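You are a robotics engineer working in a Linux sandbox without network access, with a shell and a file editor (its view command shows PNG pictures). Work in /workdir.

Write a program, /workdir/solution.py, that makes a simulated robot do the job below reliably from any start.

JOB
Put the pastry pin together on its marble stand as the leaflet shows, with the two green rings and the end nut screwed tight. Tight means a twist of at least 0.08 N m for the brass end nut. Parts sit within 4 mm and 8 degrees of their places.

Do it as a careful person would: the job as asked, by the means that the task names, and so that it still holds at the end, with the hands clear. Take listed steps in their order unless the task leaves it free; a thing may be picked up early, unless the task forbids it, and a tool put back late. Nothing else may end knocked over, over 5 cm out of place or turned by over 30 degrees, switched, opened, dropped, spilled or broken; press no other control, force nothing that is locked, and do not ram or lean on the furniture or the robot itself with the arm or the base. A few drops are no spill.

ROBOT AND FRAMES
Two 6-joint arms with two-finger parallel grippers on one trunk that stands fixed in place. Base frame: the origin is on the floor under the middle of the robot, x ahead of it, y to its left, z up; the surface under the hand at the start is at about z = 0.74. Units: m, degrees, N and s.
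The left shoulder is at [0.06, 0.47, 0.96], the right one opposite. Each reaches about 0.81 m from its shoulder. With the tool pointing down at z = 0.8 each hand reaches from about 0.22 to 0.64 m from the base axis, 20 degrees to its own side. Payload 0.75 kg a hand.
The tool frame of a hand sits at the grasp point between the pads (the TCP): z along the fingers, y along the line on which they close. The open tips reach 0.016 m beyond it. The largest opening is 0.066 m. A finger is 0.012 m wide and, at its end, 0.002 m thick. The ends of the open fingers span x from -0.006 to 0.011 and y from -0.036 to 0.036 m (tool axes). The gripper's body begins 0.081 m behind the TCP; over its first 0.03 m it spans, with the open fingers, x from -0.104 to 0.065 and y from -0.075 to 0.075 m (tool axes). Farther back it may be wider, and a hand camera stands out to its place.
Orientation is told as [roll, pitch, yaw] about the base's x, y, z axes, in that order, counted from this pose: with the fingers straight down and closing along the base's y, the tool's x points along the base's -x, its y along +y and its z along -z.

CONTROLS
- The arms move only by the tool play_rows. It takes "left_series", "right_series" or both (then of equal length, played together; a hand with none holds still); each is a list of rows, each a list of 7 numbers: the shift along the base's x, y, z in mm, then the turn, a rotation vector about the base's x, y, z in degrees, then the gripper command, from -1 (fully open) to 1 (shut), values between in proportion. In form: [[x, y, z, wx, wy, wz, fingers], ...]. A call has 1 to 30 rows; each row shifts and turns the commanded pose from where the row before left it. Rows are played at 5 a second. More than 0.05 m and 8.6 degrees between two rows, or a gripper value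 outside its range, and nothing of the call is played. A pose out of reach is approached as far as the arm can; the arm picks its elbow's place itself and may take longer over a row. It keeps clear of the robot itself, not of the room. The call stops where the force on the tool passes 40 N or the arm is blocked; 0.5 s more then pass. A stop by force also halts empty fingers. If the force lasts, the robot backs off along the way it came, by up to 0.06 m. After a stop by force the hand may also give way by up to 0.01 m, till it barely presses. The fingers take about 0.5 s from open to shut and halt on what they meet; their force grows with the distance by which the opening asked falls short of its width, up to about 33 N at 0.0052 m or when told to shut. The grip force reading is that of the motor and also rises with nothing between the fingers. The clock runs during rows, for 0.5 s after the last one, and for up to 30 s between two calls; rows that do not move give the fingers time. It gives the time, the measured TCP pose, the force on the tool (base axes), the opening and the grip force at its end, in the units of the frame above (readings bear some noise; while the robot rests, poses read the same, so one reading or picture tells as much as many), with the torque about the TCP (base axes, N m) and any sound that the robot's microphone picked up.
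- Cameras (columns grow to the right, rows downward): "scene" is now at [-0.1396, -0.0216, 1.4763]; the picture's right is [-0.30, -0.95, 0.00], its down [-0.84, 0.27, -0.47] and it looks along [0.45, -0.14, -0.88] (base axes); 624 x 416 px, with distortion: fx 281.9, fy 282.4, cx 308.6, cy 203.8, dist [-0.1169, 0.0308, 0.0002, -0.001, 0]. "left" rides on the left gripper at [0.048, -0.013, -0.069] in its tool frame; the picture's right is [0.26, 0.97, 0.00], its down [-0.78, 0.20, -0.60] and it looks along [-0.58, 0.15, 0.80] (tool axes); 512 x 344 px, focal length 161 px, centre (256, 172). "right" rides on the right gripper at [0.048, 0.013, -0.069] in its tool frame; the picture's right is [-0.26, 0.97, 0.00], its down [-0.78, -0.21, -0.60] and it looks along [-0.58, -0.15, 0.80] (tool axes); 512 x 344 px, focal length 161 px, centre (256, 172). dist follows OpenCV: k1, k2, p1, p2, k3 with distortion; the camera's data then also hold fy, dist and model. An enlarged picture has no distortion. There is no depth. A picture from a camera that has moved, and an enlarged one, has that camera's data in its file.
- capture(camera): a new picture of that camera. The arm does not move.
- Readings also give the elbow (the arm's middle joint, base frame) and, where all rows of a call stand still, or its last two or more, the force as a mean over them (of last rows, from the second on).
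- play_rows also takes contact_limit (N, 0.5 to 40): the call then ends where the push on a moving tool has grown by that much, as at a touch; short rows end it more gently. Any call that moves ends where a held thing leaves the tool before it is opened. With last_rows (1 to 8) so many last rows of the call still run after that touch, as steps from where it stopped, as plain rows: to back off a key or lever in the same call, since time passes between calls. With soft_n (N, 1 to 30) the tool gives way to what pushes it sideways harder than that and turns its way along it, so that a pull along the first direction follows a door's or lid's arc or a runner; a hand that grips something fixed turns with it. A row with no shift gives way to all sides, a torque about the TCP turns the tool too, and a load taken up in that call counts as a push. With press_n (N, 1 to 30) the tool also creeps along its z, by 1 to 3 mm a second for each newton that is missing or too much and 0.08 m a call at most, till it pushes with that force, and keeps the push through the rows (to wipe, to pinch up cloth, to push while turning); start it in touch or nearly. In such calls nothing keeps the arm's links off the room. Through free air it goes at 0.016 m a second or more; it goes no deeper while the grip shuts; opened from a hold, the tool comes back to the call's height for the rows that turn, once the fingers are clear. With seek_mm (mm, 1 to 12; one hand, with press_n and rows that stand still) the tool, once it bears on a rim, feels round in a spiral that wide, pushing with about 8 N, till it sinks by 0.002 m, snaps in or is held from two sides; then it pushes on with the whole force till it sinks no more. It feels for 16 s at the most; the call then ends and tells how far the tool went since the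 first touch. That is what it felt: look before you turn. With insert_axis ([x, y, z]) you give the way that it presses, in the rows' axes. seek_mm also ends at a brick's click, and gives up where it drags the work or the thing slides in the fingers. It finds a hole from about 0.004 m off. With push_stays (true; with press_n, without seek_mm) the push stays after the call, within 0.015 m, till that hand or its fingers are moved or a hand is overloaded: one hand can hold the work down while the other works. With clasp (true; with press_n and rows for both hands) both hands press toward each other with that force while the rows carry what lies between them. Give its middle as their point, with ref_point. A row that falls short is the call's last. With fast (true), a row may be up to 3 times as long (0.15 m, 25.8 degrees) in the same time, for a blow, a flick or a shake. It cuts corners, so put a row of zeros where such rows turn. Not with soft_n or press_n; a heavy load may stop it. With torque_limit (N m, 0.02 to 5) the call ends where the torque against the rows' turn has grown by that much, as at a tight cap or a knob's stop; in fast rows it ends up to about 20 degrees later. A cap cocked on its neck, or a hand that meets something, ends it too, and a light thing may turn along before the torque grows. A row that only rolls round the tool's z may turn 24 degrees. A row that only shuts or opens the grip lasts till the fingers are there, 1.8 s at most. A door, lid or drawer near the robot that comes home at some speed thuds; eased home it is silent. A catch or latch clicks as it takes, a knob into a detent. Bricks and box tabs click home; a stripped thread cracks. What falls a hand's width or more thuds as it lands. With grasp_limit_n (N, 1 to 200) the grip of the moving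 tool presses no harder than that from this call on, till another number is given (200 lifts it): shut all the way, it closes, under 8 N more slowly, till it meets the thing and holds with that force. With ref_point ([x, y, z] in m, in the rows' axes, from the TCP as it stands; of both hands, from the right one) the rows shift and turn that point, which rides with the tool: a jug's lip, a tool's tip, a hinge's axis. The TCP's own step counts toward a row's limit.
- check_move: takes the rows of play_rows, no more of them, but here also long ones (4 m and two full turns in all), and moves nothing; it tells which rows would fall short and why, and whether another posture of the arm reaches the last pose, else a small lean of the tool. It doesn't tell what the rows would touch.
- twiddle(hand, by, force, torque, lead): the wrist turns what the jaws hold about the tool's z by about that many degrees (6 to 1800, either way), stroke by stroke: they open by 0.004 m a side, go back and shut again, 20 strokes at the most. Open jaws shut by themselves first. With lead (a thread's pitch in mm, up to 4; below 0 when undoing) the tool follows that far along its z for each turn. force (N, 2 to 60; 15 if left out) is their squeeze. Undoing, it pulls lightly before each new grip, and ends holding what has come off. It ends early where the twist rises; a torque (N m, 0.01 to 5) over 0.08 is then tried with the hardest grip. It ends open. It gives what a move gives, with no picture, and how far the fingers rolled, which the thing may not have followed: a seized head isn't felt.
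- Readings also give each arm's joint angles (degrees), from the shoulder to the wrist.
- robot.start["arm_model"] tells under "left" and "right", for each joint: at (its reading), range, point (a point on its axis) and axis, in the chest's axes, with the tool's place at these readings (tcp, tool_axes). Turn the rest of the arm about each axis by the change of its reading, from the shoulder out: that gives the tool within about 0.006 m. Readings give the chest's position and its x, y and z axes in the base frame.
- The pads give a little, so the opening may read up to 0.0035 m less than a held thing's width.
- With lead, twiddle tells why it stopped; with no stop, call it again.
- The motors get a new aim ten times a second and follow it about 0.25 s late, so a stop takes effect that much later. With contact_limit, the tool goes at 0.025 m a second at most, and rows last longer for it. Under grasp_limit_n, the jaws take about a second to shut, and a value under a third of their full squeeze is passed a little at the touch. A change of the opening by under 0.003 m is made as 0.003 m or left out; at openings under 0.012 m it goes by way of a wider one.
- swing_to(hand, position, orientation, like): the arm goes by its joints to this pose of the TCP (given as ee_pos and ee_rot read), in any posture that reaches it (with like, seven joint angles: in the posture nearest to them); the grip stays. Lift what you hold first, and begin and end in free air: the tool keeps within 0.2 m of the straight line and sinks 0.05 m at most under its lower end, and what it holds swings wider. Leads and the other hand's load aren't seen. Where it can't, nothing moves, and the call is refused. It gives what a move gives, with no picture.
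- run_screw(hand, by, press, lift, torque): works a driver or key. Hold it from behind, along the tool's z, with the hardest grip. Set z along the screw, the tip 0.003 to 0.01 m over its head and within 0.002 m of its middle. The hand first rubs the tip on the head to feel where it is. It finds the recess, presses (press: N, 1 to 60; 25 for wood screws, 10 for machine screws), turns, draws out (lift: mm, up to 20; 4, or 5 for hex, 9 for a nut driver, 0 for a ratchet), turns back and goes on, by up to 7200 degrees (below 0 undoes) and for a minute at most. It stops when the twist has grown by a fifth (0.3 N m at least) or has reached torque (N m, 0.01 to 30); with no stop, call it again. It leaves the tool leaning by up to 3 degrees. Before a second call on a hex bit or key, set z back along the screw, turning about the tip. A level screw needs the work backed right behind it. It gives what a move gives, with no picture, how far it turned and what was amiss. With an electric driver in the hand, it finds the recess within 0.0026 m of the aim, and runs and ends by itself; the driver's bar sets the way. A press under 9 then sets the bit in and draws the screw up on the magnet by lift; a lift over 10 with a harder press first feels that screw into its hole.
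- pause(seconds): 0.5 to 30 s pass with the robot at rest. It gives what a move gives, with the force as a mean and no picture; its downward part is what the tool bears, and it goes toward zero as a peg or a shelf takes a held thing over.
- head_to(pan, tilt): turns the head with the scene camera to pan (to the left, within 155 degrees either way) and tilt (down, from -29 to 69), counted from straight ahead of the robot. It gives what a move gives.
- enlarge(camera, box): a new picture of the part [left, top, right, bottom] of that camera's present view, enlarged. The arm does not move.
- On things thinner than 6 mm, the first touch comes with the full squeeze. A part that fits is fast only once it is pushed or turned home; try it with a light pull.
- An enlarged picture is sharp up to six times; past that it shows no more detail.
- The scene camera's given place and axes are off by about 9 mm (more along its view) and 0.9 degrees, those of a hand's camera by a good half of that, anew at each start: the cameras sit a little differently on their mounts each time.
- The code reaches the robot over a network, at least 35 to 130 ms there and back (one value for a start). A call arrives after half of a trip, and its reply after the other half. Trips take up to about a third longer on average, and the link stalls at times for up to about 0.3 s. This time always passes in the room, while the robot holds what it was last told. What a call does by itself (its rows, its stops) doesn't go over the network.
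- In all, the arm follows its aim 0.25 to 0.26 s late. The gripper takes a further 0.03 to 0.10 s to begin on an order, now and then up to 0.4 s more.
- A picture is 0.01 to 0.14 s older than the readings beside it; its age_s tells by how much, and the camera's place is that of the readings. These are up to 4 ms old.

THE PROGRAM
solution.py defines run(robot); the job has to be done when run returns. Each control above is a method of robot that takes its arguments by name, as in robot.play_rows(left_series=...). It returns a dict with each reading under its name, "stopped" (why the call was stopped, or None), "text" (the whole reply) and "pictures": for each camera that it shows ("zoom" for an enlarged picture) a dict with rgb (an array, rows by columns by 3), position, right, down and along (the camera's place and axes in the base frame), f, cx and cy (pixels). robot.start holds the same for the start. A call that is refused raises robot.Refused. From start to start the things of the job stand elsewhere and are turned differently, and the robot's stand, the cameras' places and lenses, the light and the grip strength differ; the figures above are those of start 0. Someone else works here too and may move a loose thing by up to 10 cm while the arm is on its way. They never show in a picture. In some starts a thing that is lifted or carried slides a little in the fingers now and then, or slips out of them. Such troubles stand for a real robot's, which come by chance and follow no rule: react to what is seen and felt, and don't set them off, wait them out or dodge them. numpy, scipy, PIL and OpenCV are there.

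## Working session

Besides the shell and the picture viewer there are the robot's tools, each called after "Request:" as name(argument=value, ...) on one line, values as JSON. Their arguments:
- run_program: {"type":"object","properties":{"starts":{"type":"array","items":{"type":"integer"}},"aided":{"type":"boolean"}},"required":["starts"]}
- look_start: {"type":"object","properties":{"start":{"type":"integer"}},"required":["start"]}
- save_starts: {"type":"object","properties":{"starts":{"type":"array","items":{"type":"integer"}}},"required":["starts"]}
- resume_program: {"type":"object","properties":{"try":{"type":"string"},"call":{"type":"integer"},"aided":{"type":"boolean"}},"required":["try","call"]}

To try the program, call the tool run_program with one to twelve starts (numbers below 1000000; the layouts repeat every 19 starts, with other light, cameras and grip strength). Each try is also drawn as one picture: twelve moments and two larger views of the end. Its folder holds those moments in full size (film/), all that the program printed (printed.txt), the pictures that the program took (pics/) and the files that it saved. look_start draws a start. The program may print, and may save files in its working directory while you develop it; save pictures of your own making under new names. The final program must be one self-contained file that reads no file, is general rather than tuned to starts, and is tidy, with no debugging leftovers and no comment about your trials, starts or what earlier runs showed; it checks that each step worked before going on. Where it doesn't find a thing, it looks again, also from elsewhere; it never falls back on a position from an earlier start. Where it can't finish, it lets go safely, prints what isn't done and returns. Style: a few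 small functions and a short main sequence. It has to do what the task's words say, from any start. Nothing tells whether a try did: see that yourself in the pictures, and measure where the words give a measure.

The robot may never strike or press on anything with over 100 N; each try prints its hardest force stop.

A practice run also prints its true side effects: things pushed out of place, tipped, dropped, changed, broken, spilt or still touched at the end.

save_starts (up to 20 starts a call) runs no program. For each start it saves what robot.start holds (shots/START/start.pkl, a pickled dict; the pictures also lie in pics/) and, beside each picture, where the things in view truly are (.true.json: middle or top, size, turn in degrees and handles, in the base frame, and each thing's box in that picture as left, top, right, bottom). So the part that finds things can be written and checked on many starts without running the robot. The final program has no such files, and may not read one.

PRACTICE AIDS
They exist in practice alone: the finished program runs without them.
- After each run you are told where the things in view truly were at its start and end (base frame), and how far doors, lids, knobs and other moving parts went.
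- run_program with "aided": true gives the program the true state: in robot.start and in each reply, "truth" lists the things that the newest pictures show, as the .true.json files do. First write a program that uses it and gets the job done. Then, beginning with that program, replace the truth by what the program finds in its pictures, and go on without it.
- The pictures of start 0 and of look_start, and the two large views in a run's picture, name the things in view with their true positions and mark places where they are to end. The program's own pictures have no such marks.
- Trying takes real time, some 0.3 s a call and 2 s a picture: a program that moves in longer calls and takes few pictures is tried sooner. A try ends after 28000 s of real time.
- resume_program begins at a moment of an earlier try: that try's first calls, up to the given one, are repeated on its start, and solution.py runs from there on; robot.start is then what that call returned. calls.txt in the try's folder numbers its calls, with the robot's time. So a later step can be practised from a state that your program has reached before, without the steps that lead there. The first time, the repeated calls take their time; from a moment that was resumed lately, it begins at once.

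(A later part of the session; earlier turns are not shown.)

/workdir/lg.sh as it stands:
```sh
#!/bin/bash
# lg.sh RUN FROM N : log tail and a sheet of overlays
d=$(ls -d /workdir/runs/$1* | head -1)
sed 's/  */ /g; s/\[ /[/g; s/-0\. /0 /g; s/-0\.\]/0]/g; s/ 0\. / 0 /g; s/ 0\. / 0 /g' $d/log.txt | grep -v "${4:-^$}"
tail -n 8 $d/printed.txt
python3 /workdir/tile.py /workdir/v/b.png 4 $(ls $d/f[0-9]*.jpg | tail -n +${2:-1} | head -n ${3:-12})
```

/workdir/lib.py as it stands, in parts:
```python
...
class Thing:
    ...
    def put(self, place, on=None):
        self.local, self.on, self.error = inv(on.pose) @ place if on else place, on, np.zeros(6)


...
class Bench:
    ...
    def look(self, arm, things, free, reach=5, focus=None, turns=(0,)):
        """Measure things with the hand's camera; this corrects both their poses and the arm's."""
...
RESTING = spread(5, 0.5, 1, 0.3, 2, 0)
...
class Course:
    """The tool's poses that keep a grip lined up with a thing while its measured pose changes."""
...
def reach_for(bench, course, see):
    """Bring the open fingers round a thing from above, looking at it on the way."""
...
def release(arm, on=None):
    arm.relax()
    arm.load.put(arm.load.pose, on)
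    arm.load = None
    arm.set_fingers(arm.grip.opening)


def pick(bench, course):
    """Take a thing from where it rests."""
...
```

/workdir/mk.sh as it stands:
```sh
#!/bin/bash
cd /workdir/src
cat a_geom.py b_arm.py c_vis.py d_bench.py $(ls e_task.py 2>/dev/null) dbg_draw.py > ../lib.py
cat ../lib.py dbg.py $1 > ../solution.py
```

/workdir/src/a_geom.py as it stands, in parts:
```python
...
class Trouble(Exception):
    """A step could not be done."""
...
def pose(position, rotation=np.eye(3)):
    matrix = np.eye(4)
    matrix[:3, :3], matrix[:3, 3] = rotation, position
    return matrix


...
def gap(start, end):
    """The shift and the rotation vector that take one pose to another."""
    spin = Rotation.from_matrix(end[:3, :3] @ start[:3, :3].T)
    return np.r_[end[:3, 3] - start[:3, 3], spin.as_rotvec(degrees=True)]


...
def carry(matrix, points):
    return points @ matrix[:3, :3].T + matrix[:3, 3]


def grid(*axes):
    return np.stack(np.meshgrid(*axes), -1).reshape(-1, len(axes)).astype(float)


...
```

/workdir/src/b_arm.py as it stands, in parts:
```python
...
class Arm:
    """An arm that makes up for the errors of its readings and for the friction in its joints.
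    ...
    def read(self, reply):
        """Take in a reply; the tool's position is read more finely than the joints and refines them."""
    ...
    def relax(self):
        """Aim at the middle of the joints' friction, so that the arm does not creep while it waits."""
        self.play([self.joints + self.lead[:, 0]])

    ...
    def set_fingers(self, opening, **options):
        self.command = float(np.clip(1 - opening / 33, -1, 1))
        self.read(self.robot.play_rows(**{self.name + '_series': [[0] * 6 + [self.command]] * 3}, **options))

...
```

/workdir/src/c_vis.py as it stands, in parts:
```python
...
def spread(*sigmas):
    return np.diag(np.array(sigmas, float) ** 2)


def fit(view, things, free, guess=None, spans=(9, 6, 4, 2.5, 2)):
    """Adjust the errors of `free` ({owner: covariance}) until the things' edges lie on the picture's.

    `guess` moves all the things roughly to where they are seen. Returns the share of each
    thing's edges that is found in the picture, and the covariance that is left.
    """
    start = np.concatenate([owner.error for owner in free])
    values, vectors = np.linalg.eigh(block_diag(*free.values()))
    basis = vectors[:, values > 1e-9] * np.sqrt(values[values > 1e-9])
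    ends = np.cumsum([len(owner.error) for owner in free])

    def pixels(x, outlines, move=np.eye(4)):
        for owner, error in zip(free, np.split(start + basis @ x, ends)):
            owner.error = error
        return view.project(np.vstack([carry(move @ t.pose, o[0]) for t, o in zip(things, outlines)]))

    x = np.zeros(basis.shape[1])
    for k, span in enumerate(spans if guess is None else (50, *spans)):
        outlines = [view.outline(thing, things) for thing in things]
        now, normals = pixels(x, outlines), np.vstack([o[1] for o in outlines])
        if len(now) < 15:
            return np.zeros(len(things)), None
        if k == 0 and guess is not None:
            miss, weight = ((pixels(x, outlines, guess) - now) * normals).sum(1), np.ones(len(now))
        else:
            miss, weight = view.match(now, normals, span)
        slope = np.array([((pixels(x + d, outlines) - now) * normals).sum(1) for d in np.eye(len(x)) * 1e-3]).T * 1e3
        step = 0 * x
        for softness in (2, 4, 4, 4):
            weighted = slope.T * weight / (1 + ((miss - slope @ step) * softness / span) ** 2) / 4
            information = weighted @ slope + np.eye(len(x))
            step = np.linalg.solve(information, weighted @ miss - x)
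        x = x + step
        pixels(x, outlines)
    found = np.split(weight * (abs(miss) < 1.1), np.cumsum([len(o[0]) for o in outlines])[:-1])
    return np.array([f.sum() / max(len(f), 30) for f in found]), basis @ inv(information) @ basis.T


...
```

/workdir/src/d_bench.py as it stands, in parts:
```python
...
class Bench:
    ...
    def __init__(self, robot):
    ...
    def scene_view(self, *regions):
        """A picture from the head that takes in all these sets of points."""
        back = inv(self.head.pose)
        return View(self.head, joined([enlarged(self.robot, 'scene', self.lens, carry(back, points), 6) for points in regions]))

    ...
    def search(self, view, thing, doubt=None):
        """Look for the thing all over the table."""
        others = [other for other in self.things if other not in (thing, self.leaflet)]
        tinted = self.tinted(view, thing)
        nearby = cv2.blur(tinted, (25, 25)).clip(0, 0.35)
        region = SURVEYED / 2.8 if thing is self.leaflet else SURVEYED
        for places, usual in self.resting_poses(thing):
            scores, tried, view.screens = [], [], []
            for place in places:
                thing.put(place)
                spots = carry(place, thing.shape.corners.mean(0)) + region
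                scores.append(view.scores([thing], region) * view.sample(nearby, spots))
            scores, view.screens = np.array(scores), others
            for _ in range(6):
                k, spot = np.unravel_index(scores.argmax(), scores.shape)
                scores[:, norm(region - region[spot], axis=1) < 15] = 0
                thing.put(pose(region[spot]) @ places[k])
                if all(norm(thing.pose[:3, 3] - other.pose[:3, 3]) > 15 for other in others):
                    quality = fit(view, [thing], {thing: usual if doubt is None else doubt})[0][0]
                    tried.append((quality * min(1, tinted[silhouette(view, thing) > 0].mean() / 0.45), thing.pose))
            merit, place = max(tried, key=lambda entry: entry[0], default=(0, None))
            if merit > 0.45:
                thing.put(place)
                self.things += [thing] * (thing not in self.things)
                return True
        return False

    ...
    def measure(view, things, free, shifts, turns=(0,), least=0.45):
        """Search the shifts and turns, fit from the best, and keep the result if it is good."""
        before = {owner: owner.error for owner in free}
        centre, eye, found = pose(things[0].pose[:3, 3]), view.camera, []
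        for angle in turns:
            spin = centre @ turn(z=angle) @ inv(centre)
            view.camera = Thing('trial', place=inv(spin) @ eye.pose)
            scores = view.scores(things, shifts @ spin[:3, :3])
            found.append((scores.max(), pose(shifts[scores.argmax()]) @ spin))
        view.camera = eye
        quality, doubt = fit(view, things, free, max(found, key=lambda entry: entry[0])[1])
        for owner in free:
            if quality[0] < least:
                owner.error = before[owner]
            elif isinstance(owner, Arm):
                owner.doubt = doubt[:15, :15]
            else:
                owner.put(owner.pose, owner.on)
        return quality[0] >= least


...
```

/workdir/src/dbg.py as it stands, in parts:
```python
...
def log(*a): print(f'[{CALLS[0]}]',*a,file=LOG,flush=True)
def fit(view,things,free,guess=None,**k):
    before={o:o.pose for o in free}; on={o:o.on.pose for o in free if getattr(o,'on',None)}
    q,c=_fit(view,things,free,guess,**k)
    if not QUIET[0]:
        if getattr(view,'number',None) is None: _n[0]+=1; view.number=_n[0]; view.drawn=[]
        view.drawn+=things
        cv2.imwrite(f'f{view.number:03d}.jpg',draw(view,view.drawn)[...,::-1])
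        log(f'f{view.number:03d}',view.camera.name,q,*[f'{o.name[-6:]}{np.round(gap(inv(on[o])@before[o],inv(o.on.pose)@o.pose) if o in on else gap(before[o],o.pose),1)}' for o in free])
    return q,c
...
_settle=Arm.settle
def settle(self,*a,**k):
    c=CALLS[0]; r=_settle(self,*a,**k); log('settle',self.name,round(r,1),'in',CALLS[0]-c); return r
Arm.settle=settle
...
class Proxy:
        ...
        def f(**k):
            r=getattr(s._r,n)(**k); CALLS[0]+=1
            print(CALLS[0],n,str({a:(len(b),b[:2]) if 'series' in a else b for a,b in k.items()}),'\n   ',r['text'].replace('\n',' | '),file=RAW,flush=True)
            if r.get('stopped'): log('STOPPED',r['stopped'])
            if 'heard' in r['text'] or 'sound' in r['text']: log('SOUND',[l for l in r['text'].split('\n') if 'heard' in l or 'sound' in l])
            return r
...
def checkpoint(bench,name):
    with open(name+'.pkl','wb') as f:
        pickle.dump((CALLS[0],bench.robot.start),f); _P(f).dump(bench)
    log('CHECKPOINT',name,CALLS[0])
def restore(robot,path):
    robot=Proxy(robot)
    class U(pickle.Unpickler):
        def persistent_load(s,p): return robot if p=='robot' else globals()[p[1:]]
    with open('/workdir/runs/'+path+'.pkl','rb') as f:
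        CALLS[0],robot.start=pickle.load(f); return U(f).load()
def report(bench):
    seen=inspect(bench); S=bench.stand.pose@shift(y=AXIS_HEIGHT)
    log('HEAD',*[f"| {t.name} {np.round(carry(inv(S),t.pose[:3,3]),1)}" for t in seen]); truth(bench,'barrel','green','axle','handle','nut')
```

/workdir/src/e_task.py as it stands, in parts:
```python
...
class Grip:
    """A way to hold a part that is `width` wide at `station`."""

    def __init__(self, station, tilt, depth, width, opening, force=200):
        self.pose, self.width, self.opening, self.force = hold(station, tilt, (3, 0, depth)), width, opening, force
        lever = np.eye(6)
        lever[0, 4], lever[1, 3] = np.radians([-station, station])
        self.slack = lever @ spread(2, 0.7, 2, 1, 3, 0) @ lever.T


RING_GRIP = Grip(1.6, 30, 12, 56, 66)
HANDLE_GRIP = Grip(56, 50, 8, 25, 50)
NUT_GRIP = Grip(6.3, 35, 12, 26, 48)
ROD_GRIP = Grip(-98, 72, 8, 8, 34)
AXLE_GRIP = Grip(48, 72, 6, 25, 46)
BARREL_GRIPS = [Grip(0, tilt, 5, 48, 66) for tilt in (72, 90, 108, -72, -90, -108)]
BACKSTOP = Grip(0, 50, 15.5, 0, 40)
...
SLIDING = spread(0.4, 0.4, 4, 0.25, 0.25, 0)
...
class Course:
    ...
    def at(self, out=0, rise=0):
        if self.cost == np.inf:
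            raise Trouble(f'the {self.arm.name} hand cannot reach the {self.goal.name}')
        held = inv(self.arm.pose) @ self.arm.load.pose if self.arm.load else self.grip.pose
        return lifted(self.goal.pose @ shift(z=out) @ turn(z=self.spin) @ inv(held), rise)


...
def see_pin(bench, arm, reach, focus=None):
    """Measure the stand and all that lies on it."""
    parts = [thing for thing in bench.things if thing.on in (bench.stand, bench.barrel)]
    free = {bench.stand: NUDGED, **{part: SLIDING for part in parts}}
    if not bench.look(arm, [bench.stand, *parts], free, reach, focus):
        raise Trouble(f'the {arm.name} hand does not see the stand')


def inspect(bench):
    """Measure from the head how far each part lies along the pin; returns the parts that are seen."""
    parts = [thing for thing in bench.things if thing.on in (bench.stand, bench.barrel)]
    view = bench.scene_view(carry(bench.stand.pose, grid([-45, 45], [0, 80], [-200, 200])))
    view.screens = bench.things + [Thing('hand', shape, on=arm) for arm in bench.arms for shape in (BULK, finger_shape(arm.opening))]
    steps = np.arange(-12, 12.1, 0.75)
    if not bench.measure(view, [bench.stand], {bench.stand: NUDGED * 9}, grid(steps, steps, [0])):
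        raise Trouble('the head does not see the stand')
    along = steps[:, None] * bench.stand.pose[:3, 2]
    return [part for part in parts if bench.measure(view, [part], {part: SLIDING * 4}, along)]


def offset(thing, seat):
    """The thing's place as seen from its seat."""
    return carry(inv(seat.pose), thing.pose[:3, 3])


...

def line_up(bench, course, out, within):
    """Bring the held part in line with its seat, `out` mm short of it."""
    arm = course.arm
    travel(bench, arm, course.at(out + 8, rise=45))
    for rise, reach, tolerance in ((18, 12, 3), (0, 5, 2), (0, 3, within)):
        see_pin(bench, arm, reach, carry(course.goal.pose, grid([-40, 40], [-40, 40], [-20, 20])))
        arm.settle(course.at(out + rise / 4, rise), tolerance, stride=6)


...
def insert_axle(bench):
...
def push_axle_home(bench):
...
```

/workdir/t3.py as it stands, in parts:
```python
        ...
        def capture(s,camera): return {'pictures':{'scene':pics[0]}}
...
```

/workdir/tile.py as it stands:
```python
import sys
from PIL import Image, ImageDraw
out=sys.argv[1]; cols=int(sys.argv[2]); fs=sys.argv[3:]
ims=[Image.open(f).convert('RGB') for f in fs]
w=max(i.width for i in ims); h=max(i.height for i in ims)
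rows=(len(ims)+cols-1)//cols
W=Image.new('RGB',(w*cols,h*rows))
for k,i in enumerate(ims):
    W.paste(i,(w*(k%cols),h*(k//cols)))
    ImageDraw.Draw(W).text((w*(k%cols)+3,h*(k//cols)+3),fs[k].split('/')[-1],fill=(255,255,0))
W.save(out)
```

Request:
resume_program(try="016_start0", call=102, aided=true)

```text
start 0: the program crashed; ended at 346 s after 79 calls; force stops 0; side effects: pin axle is still touched; pin ring1 is still touched; picture: runs/020_start0/film.png
truly, at the start (base frame, m): marble pin stand middle [0.475, -0.059, 0.762], turned -92.0 degrees; pin barrel middle [0.396, 0.02, 0.781], turned 179.0 degrees; green gauge ring middle [0.412, -0.172, 0.744], turned -97.0 degrees; green gauge ring middle [0.318, -0.255, 0.744], turned 119.0 degrees; handled axle middle [0.327, -0.029, 0.766], turned 85.0 degrees; loose pin handle middle [0.383, 0.217, 0.775], turned -93.0 degrees; brass end nut middle [0.322, 0.279, 0.749], turned 49.0 degrees; notched rest middle [0.365, -0.03, 0.754], turned -91.0 degrees; orange gauge ring middle [0.475, 0.215, 0.744], turned -90.0 degrees; tamarind ball middle [0.39, 0.317, 0.755], turned -97.0 degrees; orange gauge ring middle [0.475, -0.245, 0.744], turned -90.0 degrees; coconut tart middle [0.475, 0.317, 0.751], turned -90.0 degrees; pastry pin leaflet middle [0.654, 0.035, 0.873], turned -97.0 degrees; coconut tart middle [0.39, 0.393, 0.751], turned -97.0 degrees; pink coconut square middle [0.56, 0.317, 0.754], turned -83.0 degrees; coconut drop middle [0.475, 0.393, 0.754], turned -90.0 degrees
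truly, at the end (base frame, m): marble pin stand middle [0.475, -0.059, 0.762], turned -92.0 degrees; pin barrel middle [0.475, -0.051, 0.79], turned -2.0 degrees; green gauge ring middle [0.472, -0.138, 0.79], turned 179.0 degrees; green gauge ring middle [0.477, 0.034, 0.79], turned -2.0 degrees; handled axle middle [0.474, -0.319, 0.834], turned -18.0 degrees; loose pin handle middle [0.383, 0.217, 0.775], turned -93.0 degrees; brass end nut middle [0.322, 0.279, 0.749], turned 49.0 degrees; orange gauge ring middle [0.475, -0.245, 0.744], turned -90.0 degrees; notched rest middle [0.367, -0.03, 0.754], turned -91.0 degrees; pastry pin leaflet middle [0.654, 0.035, 0.873], turned -97.0 degrees; orange gauge ring middle [0.475, 0.215, 0.744], turned -90.0 degrees; coconut tart middle [0.475, 0.317, 0.751], turned -90.0 degrees; pink coconut square middle [0.56, 0.317, 0.754], turned -83.0 degrees; tamarind ball middle [0.39, 0.317, 0.755], turned -97.0 degrees; coconut drop middle [0.475, 0.393, 0.754], turned -90.0 degrees; pink coconut square middle [0.56, 0.393, 0.754], turned -83.0 degrees
Traceback (most recent call last):
  File "solution.py", line 1091, in run
    insert_axle(bench); report(bench); checkpoint(bench,'c5')
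    ~~~~~~~~~~~^^^^^^^
  File "solution.py", line 979, in insert_axle
    line_up(bench, course, 266, 1.5)
    ~~~~~~~^^^^^^^^^^^^^^^^^^^^^^^^^
  File "solution.py", line 898, in line_up
    see_pin(bench, arm, reach, carry(course.goal.pose, grid([-40, 40], [-40, 40], [-20, 20])))
    ~~~~~~~^^^^^^^^^^^^^^^^^^^^^^^^^^^^^^^^^^^^^^^^^^^^^^^^^^^^^^^^^^^^^^^^^^^^^^^^^^^^^^^^^^^
  File "solution.py", line 868, in see_pin
    raise Trouble(f'the {arm.name} hand does not see the stand')
<run_path>.Trouble: the right hand does not see the stand
```

```bash
cd /workdir && ./lg.sh 020 2 12
```

```text
[103] f001 scene [0.89] stand[0.3 0.5 0 0 0 -0.3]
[103] f001 scene [0.74] barrel[0. 0 -0.5 0.1 0 0 ]
[103] f001 scene [0.82] n ring[0. -0.1 -0.7 -0.1 -0.1 0 ]
[103] HEAD | barrel [0.1 0 9.5] | green ring [0.1 -0.3 -77.8]
[104] TRUE [0.475, -0.059, 0.762] 88.0 | pin barrel [0.3 0.1 9. ] y-2.0 t90 | green gauge ring [0.3 0.1 -78.1] y179.0 t90
[105] fingers right 66 -> 65.5 0.0
[107] f002 right [0.81] right[0. 0 0.1 0 0 0 ] n ring[-0.2 1.5 0 0 0 0 ]
[108] settle right 0.9 in 1
[109] f003 right [0.85] right[0. 0 0 0 0 0.] n ring[-0.2 -0.2 0 0 0 0 ]
[117] settle right 1.5 in 8
[118] fingers right 0 -> 54.6 33.6
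[123] fingers left 66 -> 65.9 0.1
[125] f004 left [0.82] left[0. -0.1 -0.1 0.1 0 0 ] n ring[-1.3 0.4 0.4 0 0.4 0 ]
[126] settle left 2.1 in 1
[127] f005 left [0.85] left[0. -0.1 0.1 0 0 0 ] n ring[0.2 -0.1 0.5 0 0.8 0 ]
[128] settle left 1.2 in 1
[129] fingers left 0 -> 54.4 33.1
[131] fingers right 66 -> 65.9 0.1
[137] f006 left [0.82] n ring[-0.7 0.1 -0.2 -0.2 -0.9 -0.1]
[137] f006 left [0.76 0.75 0.59] left[0. -0.2 0.2 -0.1 -0.1 0.1] stand[-0.1 0.3 0 0 0 -0.1] barrel[-0.1 0 0.4 0 -0.1 0 ] n ring[0.1 -0.2 0.7 0 0 0 ]
[138] settle left 0.6 in 1
[139] f007 left [0.8] n ring[-0.1 0 0.2 -0.2 -0.6 -0.1]
[139] f007 left [0.79 0.56 0.38] left[0.2 0 0.2 0 0.1 0.1] stand[-0.3 0.1 0 0 0 -0.2] barrel[0.1 -0.1 -0.3 0 0 0 ] n ring[0 0 0 0 0 0]
[140] settle left 0.7 in 1
[141] f008 left [0.83] n ring[0 0 0.2 0 0.5 0 ]
[141] f008 left [0.88 0.64 0 ] left[0. 0 0 0 0 0.] stand[-0.1 -0.1 0 0 0 0 ] barrel[0 0 -0.4 0 0 0 ] n ring[0 0 0 0 0 0]
[142] settle left 0.8 in 1
[144] f009 left [0.84] n ring[0.1 0 -0.1 0.1 2.1 0 ]
[144] f009 left [0.75 0.78 0 ] left[0 -0.1 0 0 0 0 ] stand[0. 0.2 0 0 0 0 ] barrel[0. 0 0.2 0 0 0 ] n ring[0. 0 0 0 0 0]
[144] ring offset [-0.19 -0.3 -0.95]
[146] fingers left 66 -> 65.9 0.0
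[149] f010 left [0.66 0.88 0.97 0.86] left[-0.1 0 0.1 0 0 -0.1] stand[0.4 0.1 0 0 0 0.2] barrel[-0.1 -0.1 -0.3 0.1 0 0 ] n ring[0 -0.3 0.8 0 0 0 ] n ring[0.1 -0.6 -0.6 0.1 0 0 ]
[149] ring offset [0.22 -0.98 -1.46]
[150] f011 scene [0.88] stand[0.1 -0.6 0 0 0 0.1]
[150] f011 scene [0.71] barrel[0.1 0.1 0.3 -0.1 0 0 ]
[150] f011 scene [0.78] n ring[-0.2 0.1 -1.7 -0.1 0 0 ]
[150] f011 scene [0.87] n ring[-0.5 0.5 2.3 0 0.1 0 ]
[150] HEAD | barrel [0 -0.1 9.5] | green ring [0 -0.6 -78. ] | green ring [-0.3 -0.7 94.9]
[151] TRUE [0.475, -0.059, 0.762] 88.0 | pin barrel [0.3 0.1 9. ] y-2.0 t90 | green gauge ring [0.3 0.1 -78.1] y179.0 t90 | green gauge ring [1.3 0.1 94. ] y-2.0 t90
[151] CHECKPOINT c3 151
[152] fingers left 40 -> 39.9 0.1
[154] f012 left [0.85 0.87 0.78 0.75] left[0.2 0 0.2 0.1 0 0 ] stand[-0.4 0.1 0 0 0 0 ] barrel[0 -0.2 -0.7 0.2 0 0 ] n ring[0.1 -0.2 1.6 0 0 0 ] n ring[0.4 -0.4 -1.7 0.1 0 0 ]
[156] settle left 2.6 in 2
[157] f013 left [0.78 0.85 0.98 0.77] left[0 -0.1 -0.1 0 0 0 ] stand[0 0.1 0 0 0 -0.1] barrel[-0.1 0.1 -0.3 0 0 0 ] n ring[0. -0.2 0.8 0 0 0 ] n ring[0.1 -0.1 -0.4 0 0 0 ]
[158] settle left 0.7 in 1
[159] f014 left [0.74 0.81 0.97 0.9 ] left[0.1 0 -0.1 0 0 0 ] stand[-0.3 0.1 0 0 0 0 ] barrel[0.1 0.1 0.5 0 0 0 ] n ring[0 0 0.1 0 0 0 ] n ring[-0.1 -0.1 -1. 0 0 0 ]
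[160] settle left 1.8 in 1
[163] settle left 1.2 in 3
[165] f015 scene [0.89] stand[0.8 -0.3 0 0 0 0.1]
[165] f015 scene [0.71] barrel[0.1 0 -0.3 -0.1 0 0 ]
[165] f015 scene [0.78] n ring[-0.1 0.1 -2.5 -0.1 0 0 ]
[165] f015 scene [0.8] n ring[-0.1 0.2 2.5 0.1 0.1 0 ]
[165] HEAD | barrel [0 -0.1 8.9] | green ring [-0.1 -0.9 -78.7] | green ring [-0.1 -1.3 93.7]
[166] TRUE [0.475, -0.059, 0.762] 88.0 | pin barrel [0.3 0.1 8. ] y-2.0 t90 | green gauge ring [0.2 0.1 -79.1] y179.0 t90 | green gauge ring [1.2 0.1 93. ] y-2.0 t90
[166] CHECKPOINT c4 166
[167] fingers right 34 -> 34.0 0.1
[169] f016 right [0.83] right[0 0.1 0.2 0 0 0 ] axle[0.1 -0.1 -0.1 -0.1 0 0 ]
[170] settle right 1.8 in 1
[171] f017 right [0.87] right[0 0 0 0 0 0] axle[0.6 0 0 0 0 0.2]
[177] settle right 1.0 in 6
[178] fingers right 0 -> 6.7 32.9
[181] f018 right [0.52] axle[0.8 0.9 2.2 0.2 -1.6 0.6]
[181] f018 right [0. 0 0 0.] right[1.1 -0.5 -0.3 -0.1 0 -0.1] stand[-0.8 0.4 0 0 0 -0.1] barrel[0 0 0 0 0 0] n ring[0. 0 0 0 0 0] n ring[0. 0 0 0 0 0.]
    line_up(bench, course, 266, 1.5)
    ~~~~~~~^^^^^^^^^^^^^^^^^^^^^^^^^
  File "solution.py", line 898, in line_up
    see_pin(bench, arm, reach, carry(course.goal.pose, grid([-40, 40], [-40, 40], [-20, 20])))
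    ~~~~~~~^^^^^^^^^^^^^^^^^^^^^^^^^^^^^^^^^^^^^^^^^^^^^^^^^^^^^^^^^^^^^^^^^^^^^^^^^^^^^^^^^^^
  File "solution.py", line 868, in see_pin
    raise Trouble(f'the {arm.name} hand does not see the stand')
<run_path>.Trouble: the right hand does not see the stand
```

```bash
cd /workdir && python3 tile.py v/b.png 4 runs/020_start0/f0{04,05,06,09,12,14,15,16,17,18}.jpg
```

```text
(no output)
```

View /workdir/v/b.png

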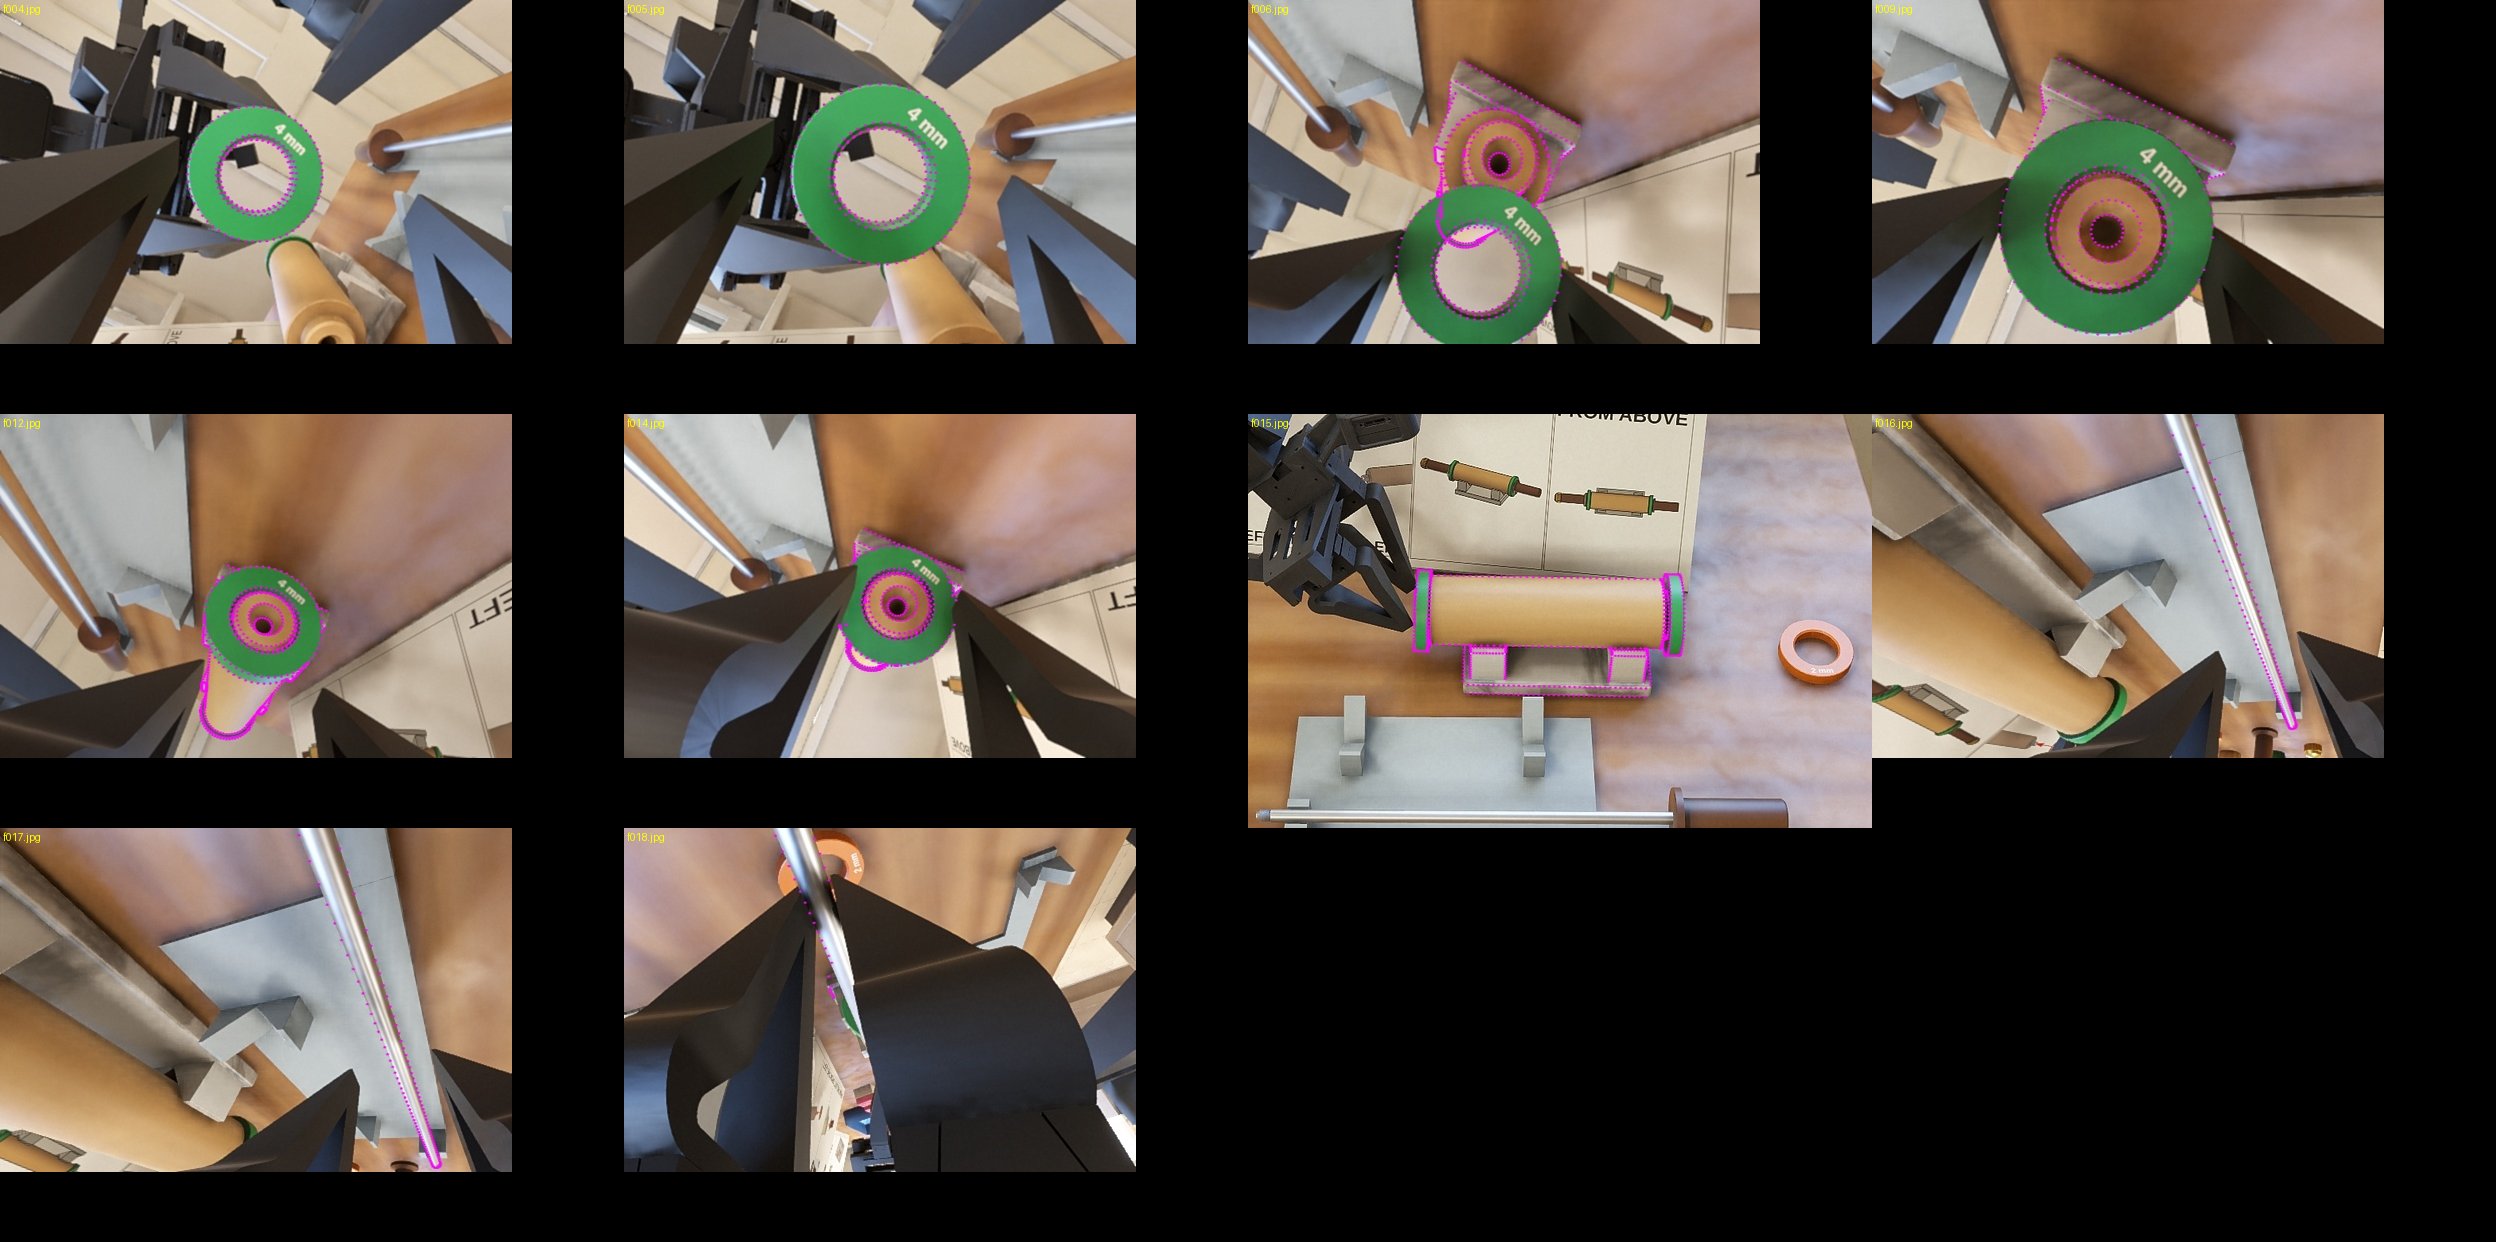

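```bash
cd /workdir && python3 - <<'E'
s=open('src/c_vis.py').read()
s=s.replace('''Returns the share of each
    thing's edges that is found in the picture, and the covariance that is left.''','''Returns the share of their
    edges that is found in the picture, and the covariance that is left.''')
s=s.replace("return np.zeros(len(things)), None","return 0, None")
s=s.replace('''    found = np.split(weight * (abs(miss) < 1.1), np.cumsum([len(o[0]) for o in outlines])[:-1])
    return np.array([f.sum() / max(len(f), 30) for f in found]), basis''','''    return (weight * (abs(miss) < 1.1)).sum() / max(len(miss), 30), basis''')
open('src/c_vis.py','w').write(s)
s=open('src/d_bench.py').read()
s=s.replace("doubt})[0][0]","doubt})[0]").replace("quality[0]","quality")
open('src/d_bench.py','w').write(s)
s=open('src/dbg.py').read()
s=s.replace("view.camera.name,q,","view.camera.name,round(float(q),2),")
s=s.replace('''    c=CALLS[0]; r=_settle(self,*a,**k); log('settle',self.name,round(r,1),'in',CALLS[0]-c); return r''','''    MISS.clear(); r=_settle(self,*a,**k); log('settle',self.name,*MISS); return r
MISS=[]; _line=Arm.line
def line(self,target,*a,**k):
    _line(self,target,*a,**k); g=gap(self.pose,target); MISS.append(f'{g[:3].round(1)}{norm(g[3:]):.1f}')
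Arm.line=line''')
open('src/dbg.py','w').write(s)
s=open('src/e_task.py').read()
s=s.replace('''def __init__(self, station, tilt, depth, width, opening, force=200):''','''def __init__(self, station, tilt, depth, width, opening, force=200):''')
s=s.replace("spread(2, 0.7, 2, 1, 3, 0)","spread(2, 0.6, 2, 0.5, 3, 0)")
s=s.replace("AXLE_GRIP = Grip(48, 72, 6, 25, 46)\n","").replace("AXLE_GRIP","HANDLE_GRIP")
s=s.replace('''def line_up(bench, course, out, within):
    """Bring the held part in line with its seat, `out` mm short of it."""
    arm = course.arm
''','''def line_up(bench, course, out, within, see=None):
    """Bring the held part in line with its seat, `out` mm short of it."""
    arm = course.arm
''').replace('''        see_pin(bench, arm, reach, carry(course.goal.pose, grid([-40, 40], [-40, 40], [-20, 20])))
        arm.settle(''','''        see(reach) if see else see_pin(bench, arm, reach, carry(course.goal.pose, grid([-40, 40], [-40, 40], [-20, 20])))
        arm.settle(''')
s=s.replace('''    view = bench.scene_view(carry(bench.stand.pose, grid([-45, 45], [0, 80], [-200, 200])))
''','''    loads = [arm for arm in bench.arms if arm.load]
    view = bench.scene_view(np.vstack([carry(t.pose, t.shape.corners * 1.1) for t in [bench.stand, *parts] + [arm.load for arm in loads]]))
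''').replace('''    return [part for part in parts if bench.measure(view, [part], {part: SLIDING * 4}, along)]''','''    seen = [part for part in parts if bench.measure(view, [part], {part: SLIDING * 4}, along)]
    around = grid([0], steps[::2], steps)
    return seen + [arm.load for arm in loads if bench.measure(view, [arm.load], {arm.load: arm.grip.slack}, around)]''')
s=s.replace('''    line_up(bench, course, 266, 1.5)
    arm.line(course.at(240), stride=3, learn=False)
    see_pin(bench, arm, 4, carry(course.goal.pose, grid([-40, 40], [-40, 40], [-20, 20])))
    log('axle offset', offset(axle, seat))
    arm.line(course.at(116), stride=6, learn=False)
    see_pin(bench, arm, 4)
''','''
    def see(_=0):
        if axle not in inspect(bench):
            raise Trouble('the axle is not seen in the hand')

    line_up(bench, course, 268, 1.5, see)
    arm.line(course.at(240), stride=3, learn=False)
    see()
    log('axle offset', offset(axle, seat))
    arm.line(course.at(116), stride=6, learn=False)
    see()
''')
open('src/e_task.py','w').write(s)
E
cat > src/x_a.py <<'E'

def run(robot):
    bench=restore(robot,'020_start0/c4')
    insert_axle(bench); report(bench); checkpoint(bench,'c5')
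    push_axle_home(bench); report(bench); checkpoint(bench,'c6')
E
./mk.sh x_a.py
```

```text
(no output)
```

Request:
resume_program(try="020_start0", call=166, aided=true)

```text
start 0: the program crashed; ended at 340 s after 11 calls; force stops 0; side effects: pin axle is still touched; pin ring1 is still touched; picture: runs/021_start0/film.png
truly, at the start (base frame, m): marble pin stand middle [0.475, -0.059, 0.762], turned -92.0 degrees; pin barrel middle [0.396, 0.02, 0.781], turned 179.0 degrees; green gauge ring middle [0.412, -0.172, 0.744], turned -97.0 degrees; green gauge ring middle [0.318, -0.255, 0.744], turned 119.0 degrees; handled axle middle [0.327, -0.029, 0.766], turned 85.0 degrees; loose pin handle middle [0.383, 0.217, 0.775], turned -93.0 degrees; brass end nut middle [0.322, 0.279, 0.749], turned 49.0 degrees; notched rest middle [0.365, -0.03, 0.754], turned -91.0 degrees; orange gauge ring middle [0.475, 0.215, 0.744], turned -90.0 degrees; tamarind ball middle [0.39, 0.317, 0.755], turned -97.0 degrees; orange gauge ring middle [0.475, -0.245, 0.744], turned -90.0 degrees; coconut tart middle [0.475, 0.317, 0.751], turned -90.0 degrees; pastry pin leaflet middle [0.654, 0.035, 0.873], turned -97.0 degrees; coconut tart middle [0.39, 0.393, 0.751], turned -97.0 degrees; pink coconut square middle [0.56, 0.317, 0.754], turned -83.0 degrees; coconut drop middle [0.475, 0.393, 0.754], turned -90.0 degrees
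truly, at the end (base frame, m): marble pin stand middle [0.475, -0.059, 0.762], turned -92.0 degrees; pin barrel middle [0.475, -0.051, 0.79], turned -2.0 degrees; green gauge ring middle [0.472, -0.138, 0.79], turned 179.0 degrees; green gauge ring middle [0.477, 0.034, 0.79], turned -2.0 degrees; handled axle middle [0.475, -0.321, 0.835], turned -27.0 degrees; loose pin handle middle [0.383, 0.217, 0.775], turned -93.0 degrees; brass end nut middle [0.322, 0.279, 0.749], turned 49.0 degrees; orange gauge ring middle [0.475, -0.245, 0.744], turned -90.0 degrees; notched rest middle [0.363, -0.03, 0.754], turned -91.0 degrees; pastry pin leaflet middle [0.654, 0.035, 0.873], turned -97.0 degrees; orange gauge ring middle [0.475, 0.215, 0.744], turned -90.0 degrees; coconut tart middle [0.475, 0.317, 0.751], turned -90.0 degrees; pink coconut square middle [0.56, 0.317, 0.754], turned -83.0 degrees; tamarind ball middle [0.39, 0.317, 0.755], turned -97.0 degrees; coconut drop middle [0.475, 0.393, 0.754], turned -90.0 degrees; pink coconut square middle [0.56, 0.393, 0.754], turned -83.0 degrees
Traceback (most recent call last):
  File "solution.py", line 1096, in run
    insert_axle(bench); report(bench); checkpoint(bench,'c5')
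    ~~~~~~~~~~~^^^^^^^
  File "solution.py", line 985, in insert_axle
    line_up(bench, course, 268, 1.5, see)
    ~~~~~~~^^^^^^^^^^^^^^^^^^^^^^^^^^^^^^
  File "solution.py", line 899, in line_up
    see(reach) if see else see_pin(bench, arm, reach, carry(course.goal.pose, grid([-40, 40], [-40, 40], [-20, 20])))
    ~~~^^^^^^^
  File "solution.py", line 983, in see
    raise Trouble('the axle is not seen in the hand')
<run_path>.Trouble: the axle is not seen in the hand
```

```bash
cd /workdir && ./lg.sh 021 3 12
```

```text
[167] fingers right 34 -> 34.0 0.0
[169] f001 right 0.85 right[0 0.1 0.2 0 0 0 ] axle[-0.1 -0.1 -0.1 -0.1 0 -0.1]
[170] settle right [-2.6 0.4 -0.5]0.3
[171] f002 right 0.9 right[0 0 0 0 0 0] axle[0.6 -0.1 0 -0.1 0 0.3]
[173] settle right [0.1 -1.6 -0.4]0.3 [0.5 -0.2 0.7]0.1
[174] fingers right 0 -> 6.9 33.0
[177] f003 scene 0.86 stand[0.1 0.2 0 0 0 0.1]
[177] f003 scene 0.89 barrel[0.1 -0.1 -0.8 -0.1 0 0 ]
[177] f003 scene 0.8 n ring[0 0 0.5 0 0 0 ]
[177] f003 scene 0.85 n ring[-0.3 0.3 0.7 0 0.1 0 ]
[177] f003 scene 0.22 axle[-9.1 -0.5 -0.1 0 0.1 0 ]
    line_up(bench, course, 268, 1.5, see)
    ~~~~~~~^^^^^^^^^^^^^^^^^^^^^^^^^^^^^^
  File "solution.py", line 899, in line_up
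    see(reach) if see else see_pin(bench, arm, reach, carry(course.goal.pose, grid([-40, 40], [-40, 40], [-20, 20])))
    ~~~^^^^^^^
  File "solution.py", line 983, in see
    raise Trouble('the axle is not seen in the hand')
<run_path>.Trouble: the axle is not seen in the hand
```

```bash
cd /workdir && python3 tile.py v/b.png 2 runs/021_start0/f003.jpg $(ls runs/021_start0/pics/*zoom.png | tail -n 1); ls runs/021_start0/film
```

```text
00_220s.png
01_232s.png
02_251s.png
03_251s.png
04_266s.png
05_281s.png
06_296s.png
07_312s.png
08_319s.png
09_319s.png
10_340s.png
11_340s.png
```

View /workdir/v/b.png

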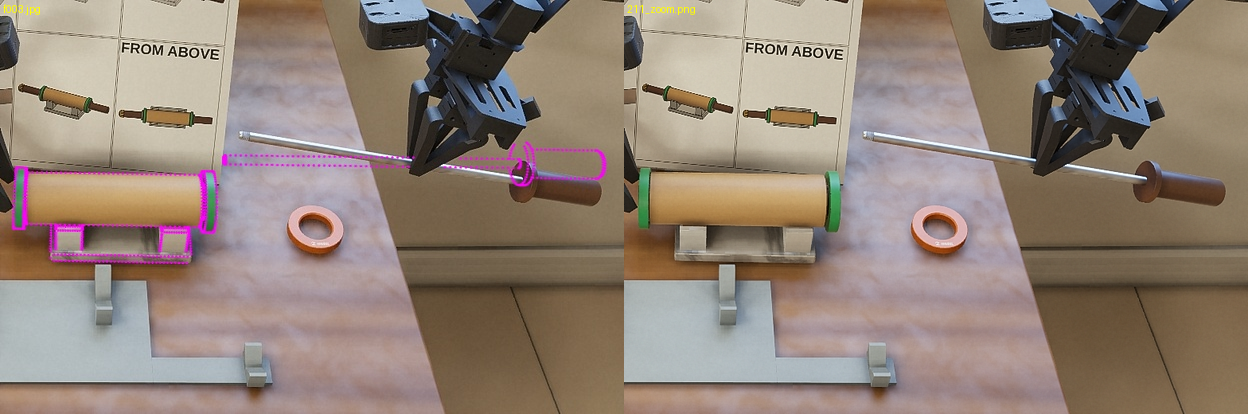

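```bash
cd /workdir && cat > src/x_p.py <<'E'

def run(robot):
    bench=restore(robot,'020_start0/c4'); arm=bench.right; axle=bench.axle
    def tr():
        t=[t for t in bench.robot.capture(camera='scene')['truth'] if 'axle' in t['name']][0]; log(t['centre'],t['tilt'],t['foot_top_z'],arm.reply['time_s'])
    for st,depth in((-70,4),(-50,4),(-35,4)):
        g=Grip(st,90,depth,8,34); c=Course(bench,arm,axle,g); p=axle.pose
        log('STATION',st,c.spin)
        pick(bench,c); tr(); arm.read(bench.robot.pause(seconds=10)); tr()
        arm.line(pose([0,0,-40])@arm.pose,stride=6); release(arm); axle.put(p); arm.line(pose([0,0,50])@arm.pose); tr()
E
./mk.sh x_p.py
```

```text
(no output)
```

Request:
resume_program(try="020_start0", call=166, aided=true)

```text
start 0: the program ran to its end; ended at 416 s after 56 calls; force stops 0; side effects: pin ring1 is still touched; picture: runs/022_start0/film.png
truly, at the start (base frame, m): marble pin stand middle [0.475, -0.059, 0.762], turned -92.0 degrees; pin barrel middle [0.396, 0.02, 0.781], turned 179.0 degrees; green gauge ring middle [0.412, -0.172, 0.744], turned -97.0 degrees; green gauge ring middle [0.318, -0.255, 0.744], turned 119.0 degrees; handled axle middle [0.327, -0.029, 0.766], turned 85.0 degrees; loose pin handle middle [0.383, 0.217, 0.775], turned -93.0 degrees; brass end nut middle [0.322, 0.279, 0.749], turned 49.0 degrees; notched rest middle [0.365, -0.03, 0.754], turned -91.0 degrees; orange gauge ring middle [0.475, 0.215, 0.744], turned -90.0 degrees; tamarind ball middle [0.39, 0.317, 0.755], turned -97.0 degrees; orange gauge ring middle [0.475, -0.245, 0.744], turned -90.0 degrees; coconut tart middle [0.475, 0.317, 0.751], turned -90.0 degrees; pastry pin leaflet middle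 [0.654, 0.035, 0.873], turned -97.0 degrees; coconut tart middle [0.39, 0.393, 0.751], turned -97.0 degrees; pink coconut square middle [0.56, 0.317, 0.754], turned -83.0 degrees; coconut drop middle [0.475, 0.393, 0.754], turned -90.0 degrees
truly, at the end (base frame, m): marble pin stand middle [0.475, -0.059, 0.762], turned -92.0 degrees; pin barrel middle [0.475, -0.051, 0.79], turned -2.0 degrees; green gauge ring middle [0.472, -0.138, 0.79], turned 178.0 degrees; green gauge ring middle [0.477, 0.033, 0.79], turned -2.0 degrees; handled axle middle [0.329, -0.029, 0.766], turned 180.0 degrees; loose pin handle middle [0.383, 0.217, 0.775], turned -93.0 degrees; brass end nut middle [0.322, 0.279, 0.749], turned 49.0 degrees; notched rest middle [0.367, -0.03, 0.754], turned -91.0 degrees; pastry pin leaflet middle [0.654, 0.035, 0.873], turned -97.0 degrees; orange gauge ring middle [0.475, 0.215, 0.744], turned -90.0 degrees; orange gauge ring middle [0.475, -0.245, 0.744], turned -90.0 degrees; coconut tart middle [0.475, 0.317, 0.751], turned -90.0 degrees; pink coconut square middle [0.56, 0.317, 0.754], turned -83.0 degrees; tamarind ball middle [0.39, 0.317, 0.755], turned -97.0 degrees; coconut drop middle [0.475, 0.393, 0.754], turned -90.0 degrees; pink coconut square middle [0.56, 0.393, 0.754], turned -83.0 degrees
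```

```bash
cd /workdir && ./lg.sh 022 1 12 ' f0'; python3 tile.py v/b.png 3 $(ls runs/022_start0/pics/*scene.png | tail -n 9)
```

```text
[166] STATION -70 270
[167] fingers right 34 -> 34.0 0.0
[170] settle right [-0.4 1.9 1.4]0.4
[177] settle right [1.9 2.9 2.5]0.9 [-2.2 -2.9 -1.2]0.4 [-1.1 -1.4 -0.1]0.1 [-1.1 -1.4 -0.2]0.1 [-0.6 -1. 0.7]0.2 [0.2 -0.3 0.7]0.0
[178] fingers right 0 -> 5.0 33.3
[180] [0.326, -0.03, 0.803] 90 [0.784, 0.823] 339.9
[182] [0.327, -0.028, 0.807] 89 [0.786, 0.827] 350.6
[185] fingers right 34 -> 34.0 0.1
[187] [0.327, -0.029, 0.766] 90 [0.745, 0.787] 357.5
[187] STATION -50 270
[188] fingers right 34 -> 34.0 0.1
[191] settle right [0.5 0.5 0 ]0.2
[196] settle right [-1.3 -0.7 -1.8]0.3 [0.4 1.8 0.8]0.4 [-0.5 -0.8 -1.6]0.3 [-0.3 0.5 0.1]0.2
[197] fingers right 0 -> 5.3 33.0
[199] [0.327, -0.03, 0.804] 90 [0.782, 0.827] 371.1
[201] [0.328, -0.028, 0.808] 89 [0.784, 0.832] 381.8
[204] fingers right 34 -> 34.0 0.2
[206] [0.328, -0.029, 0.766] 90 [0.743, 0.788] 388.6
[206] STATION -35 270
[207] fingers right 34 -> 34.0 0.1
[210] settle right [-0.2 -0.9 0.5]0.2
[212] settle right [-0.1 -1. 0.6]0.1
[213] fingers right 0 -> 5.3 33.0
[215] [0.328, -0.031, 0.803] 90 [0.78, 0.826] 398.7
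[217] [0.329, -0.029, 0.807] 90 [0.784, 0.829] 409.3
[220] fingers right 34 -> 34.0 0.1
[222] [0.329, -0.029, 0.766] 90 [0.743, 0.788] 416.2
```

```bash
cd /workdir && cat > src/x_p.py <<'E'

def run(robot):
    bench=restore(robot,'020_start0/c4'); arm=bench.right; axle=bench.axle
    def tr():
        t=[t for t in bench.robot.capture(camera='scene')['truth'] if 'axle' in t['name']][0]; log(t['centre'],t['tilt'],arm.pose[2,3].round(1),arm.reply['right_ft_force'],arm.reply['right_torque'])
    for st in(-85,-70,-58,-46,-34,-22):
        g=Grip(st,90,6,8,34,3); c=Course(bench,arm,axle,g); p=axle.pose
        log('STATION',st,c.spin)
        reach_for(bench,c,lambda r:0 if r<10 else bench.look(arm,[axle],{axle:RESTING},8)); arm.set_fingers(0,grasp_limit_n=3); arm.set_fingers(0); tr()
        arm.line(pose([0,0,14])@arm.pose,stride=3); arm.relax(); arm.read(bench.robot.pause(seconds=2)); tr()
        arm.line(pose([0,0,-14])@arm.pose,stride=3); arm.set_fingers(34); arm.line(pose([0,0,50])@arm.pose)
E
./mk.sh x_p.py
```

```text
(no output)
```

Request:
resume_program(try="020_start0", call=166, aided=true)

```text
start 0: the program ran to its end; ended at 465 s after 97 calls; force stops 0; side effects: pin ring1 is still touched; picture: runs/023_start0/film.png
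truly, at the start (base frame, m): marble pin stand middle [0.475, -0.059, 0.762], turned -92.0 degrees; pin barrel middle [0.396, 0.02, 0.781], turned 179.0 degrees; green gauge ring middle [0.412, -0.172, 0.744], turned -97.0 degrees; green gauge ring middle [0.318, -0.255, 0.744], turned 119.0 degrees; handled axle middle [0.327, -0.029, 0.766], turned 85.0 degrees; loose pin handle middle [0.383, 0.217, 0.775], turned -93.0 degrees; brass end nut middle [0.322, 0.279, 0.749], turned 49.0 degrees; notched rest middle [0.365, -0.03, 0.754], turned -91.0 degrees; orange gauge ring middle [0.475, 0.215, 0.744], turned -90.0 degrees; tamarind ball middle [0.39, 0.317, 0.755], turned -97.0 degrees; orange gauge ring middle [0.475, -0.245, 0.744], turned -90.0 degrees; coconut tart middle [0.475, 0.317, 0.751], turned -90.0 degrees; pastry pin leaflet middle [0.654, 0.035, 0.873], turned -97.0 degrees; coconut tart middle [0.39, 0.393, 0.751], turned -97.0 degrees; pink coconut square middle [0.56, 0.317, 0.754], turned -83.0 degrees; coconut drop middle [0.475, 0.393, 0.754], turned -90.0 degrees
truly, at the end (base frame, m): marble pin stand middle [0.475, -0.059, 0.762], turned -92.0 degrees; pin barrel middle [0.475, -0.052, 0.79], turned -2.0 degrees; green gauge ring middle [0.472, -0.139, 0.79], turned 178.0 degrees; green gauge ring middle [0.477, 0.033, 0.79], turned -2.0 degrees; handled axle middle [0.323, -0.031, 0.766], turned 179.0 degrees; loose pin handle middle [0.383, 0.217, 0.775], turned -93.0 degrees; brass end nut middle [0.322, 0.279, 0.749], turned 49.0 degrees; notched rest middle [0.361, -0.031, 0.754], turned -91.0 degrees; pastry pin leaflet middle [0.654, 0.035, 0.873], turned -97.0 degrees; orange gauge ring middle [0.475, 0.215, 0.744],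 turned -90.0 degrees; orange gauge ring middle [0.475, -0.245, 0.744], turned -90.0 degrees; coconut tart middle [0.475, 0.317, 0.751], turned -90.0 degrees; pink coconut square middle [0.56, 0.317, 0.754], turned -83.0 degrees; tamarind ball middle [0.39, 0.317, 0.755], turned -97.0 degrees; coconut drop middle [0.475, 0.393, 0.754], turned -90.0 degrees; pink coconut square middle [0.56, 0.393, 0.754], turned -83.0 degrees
```

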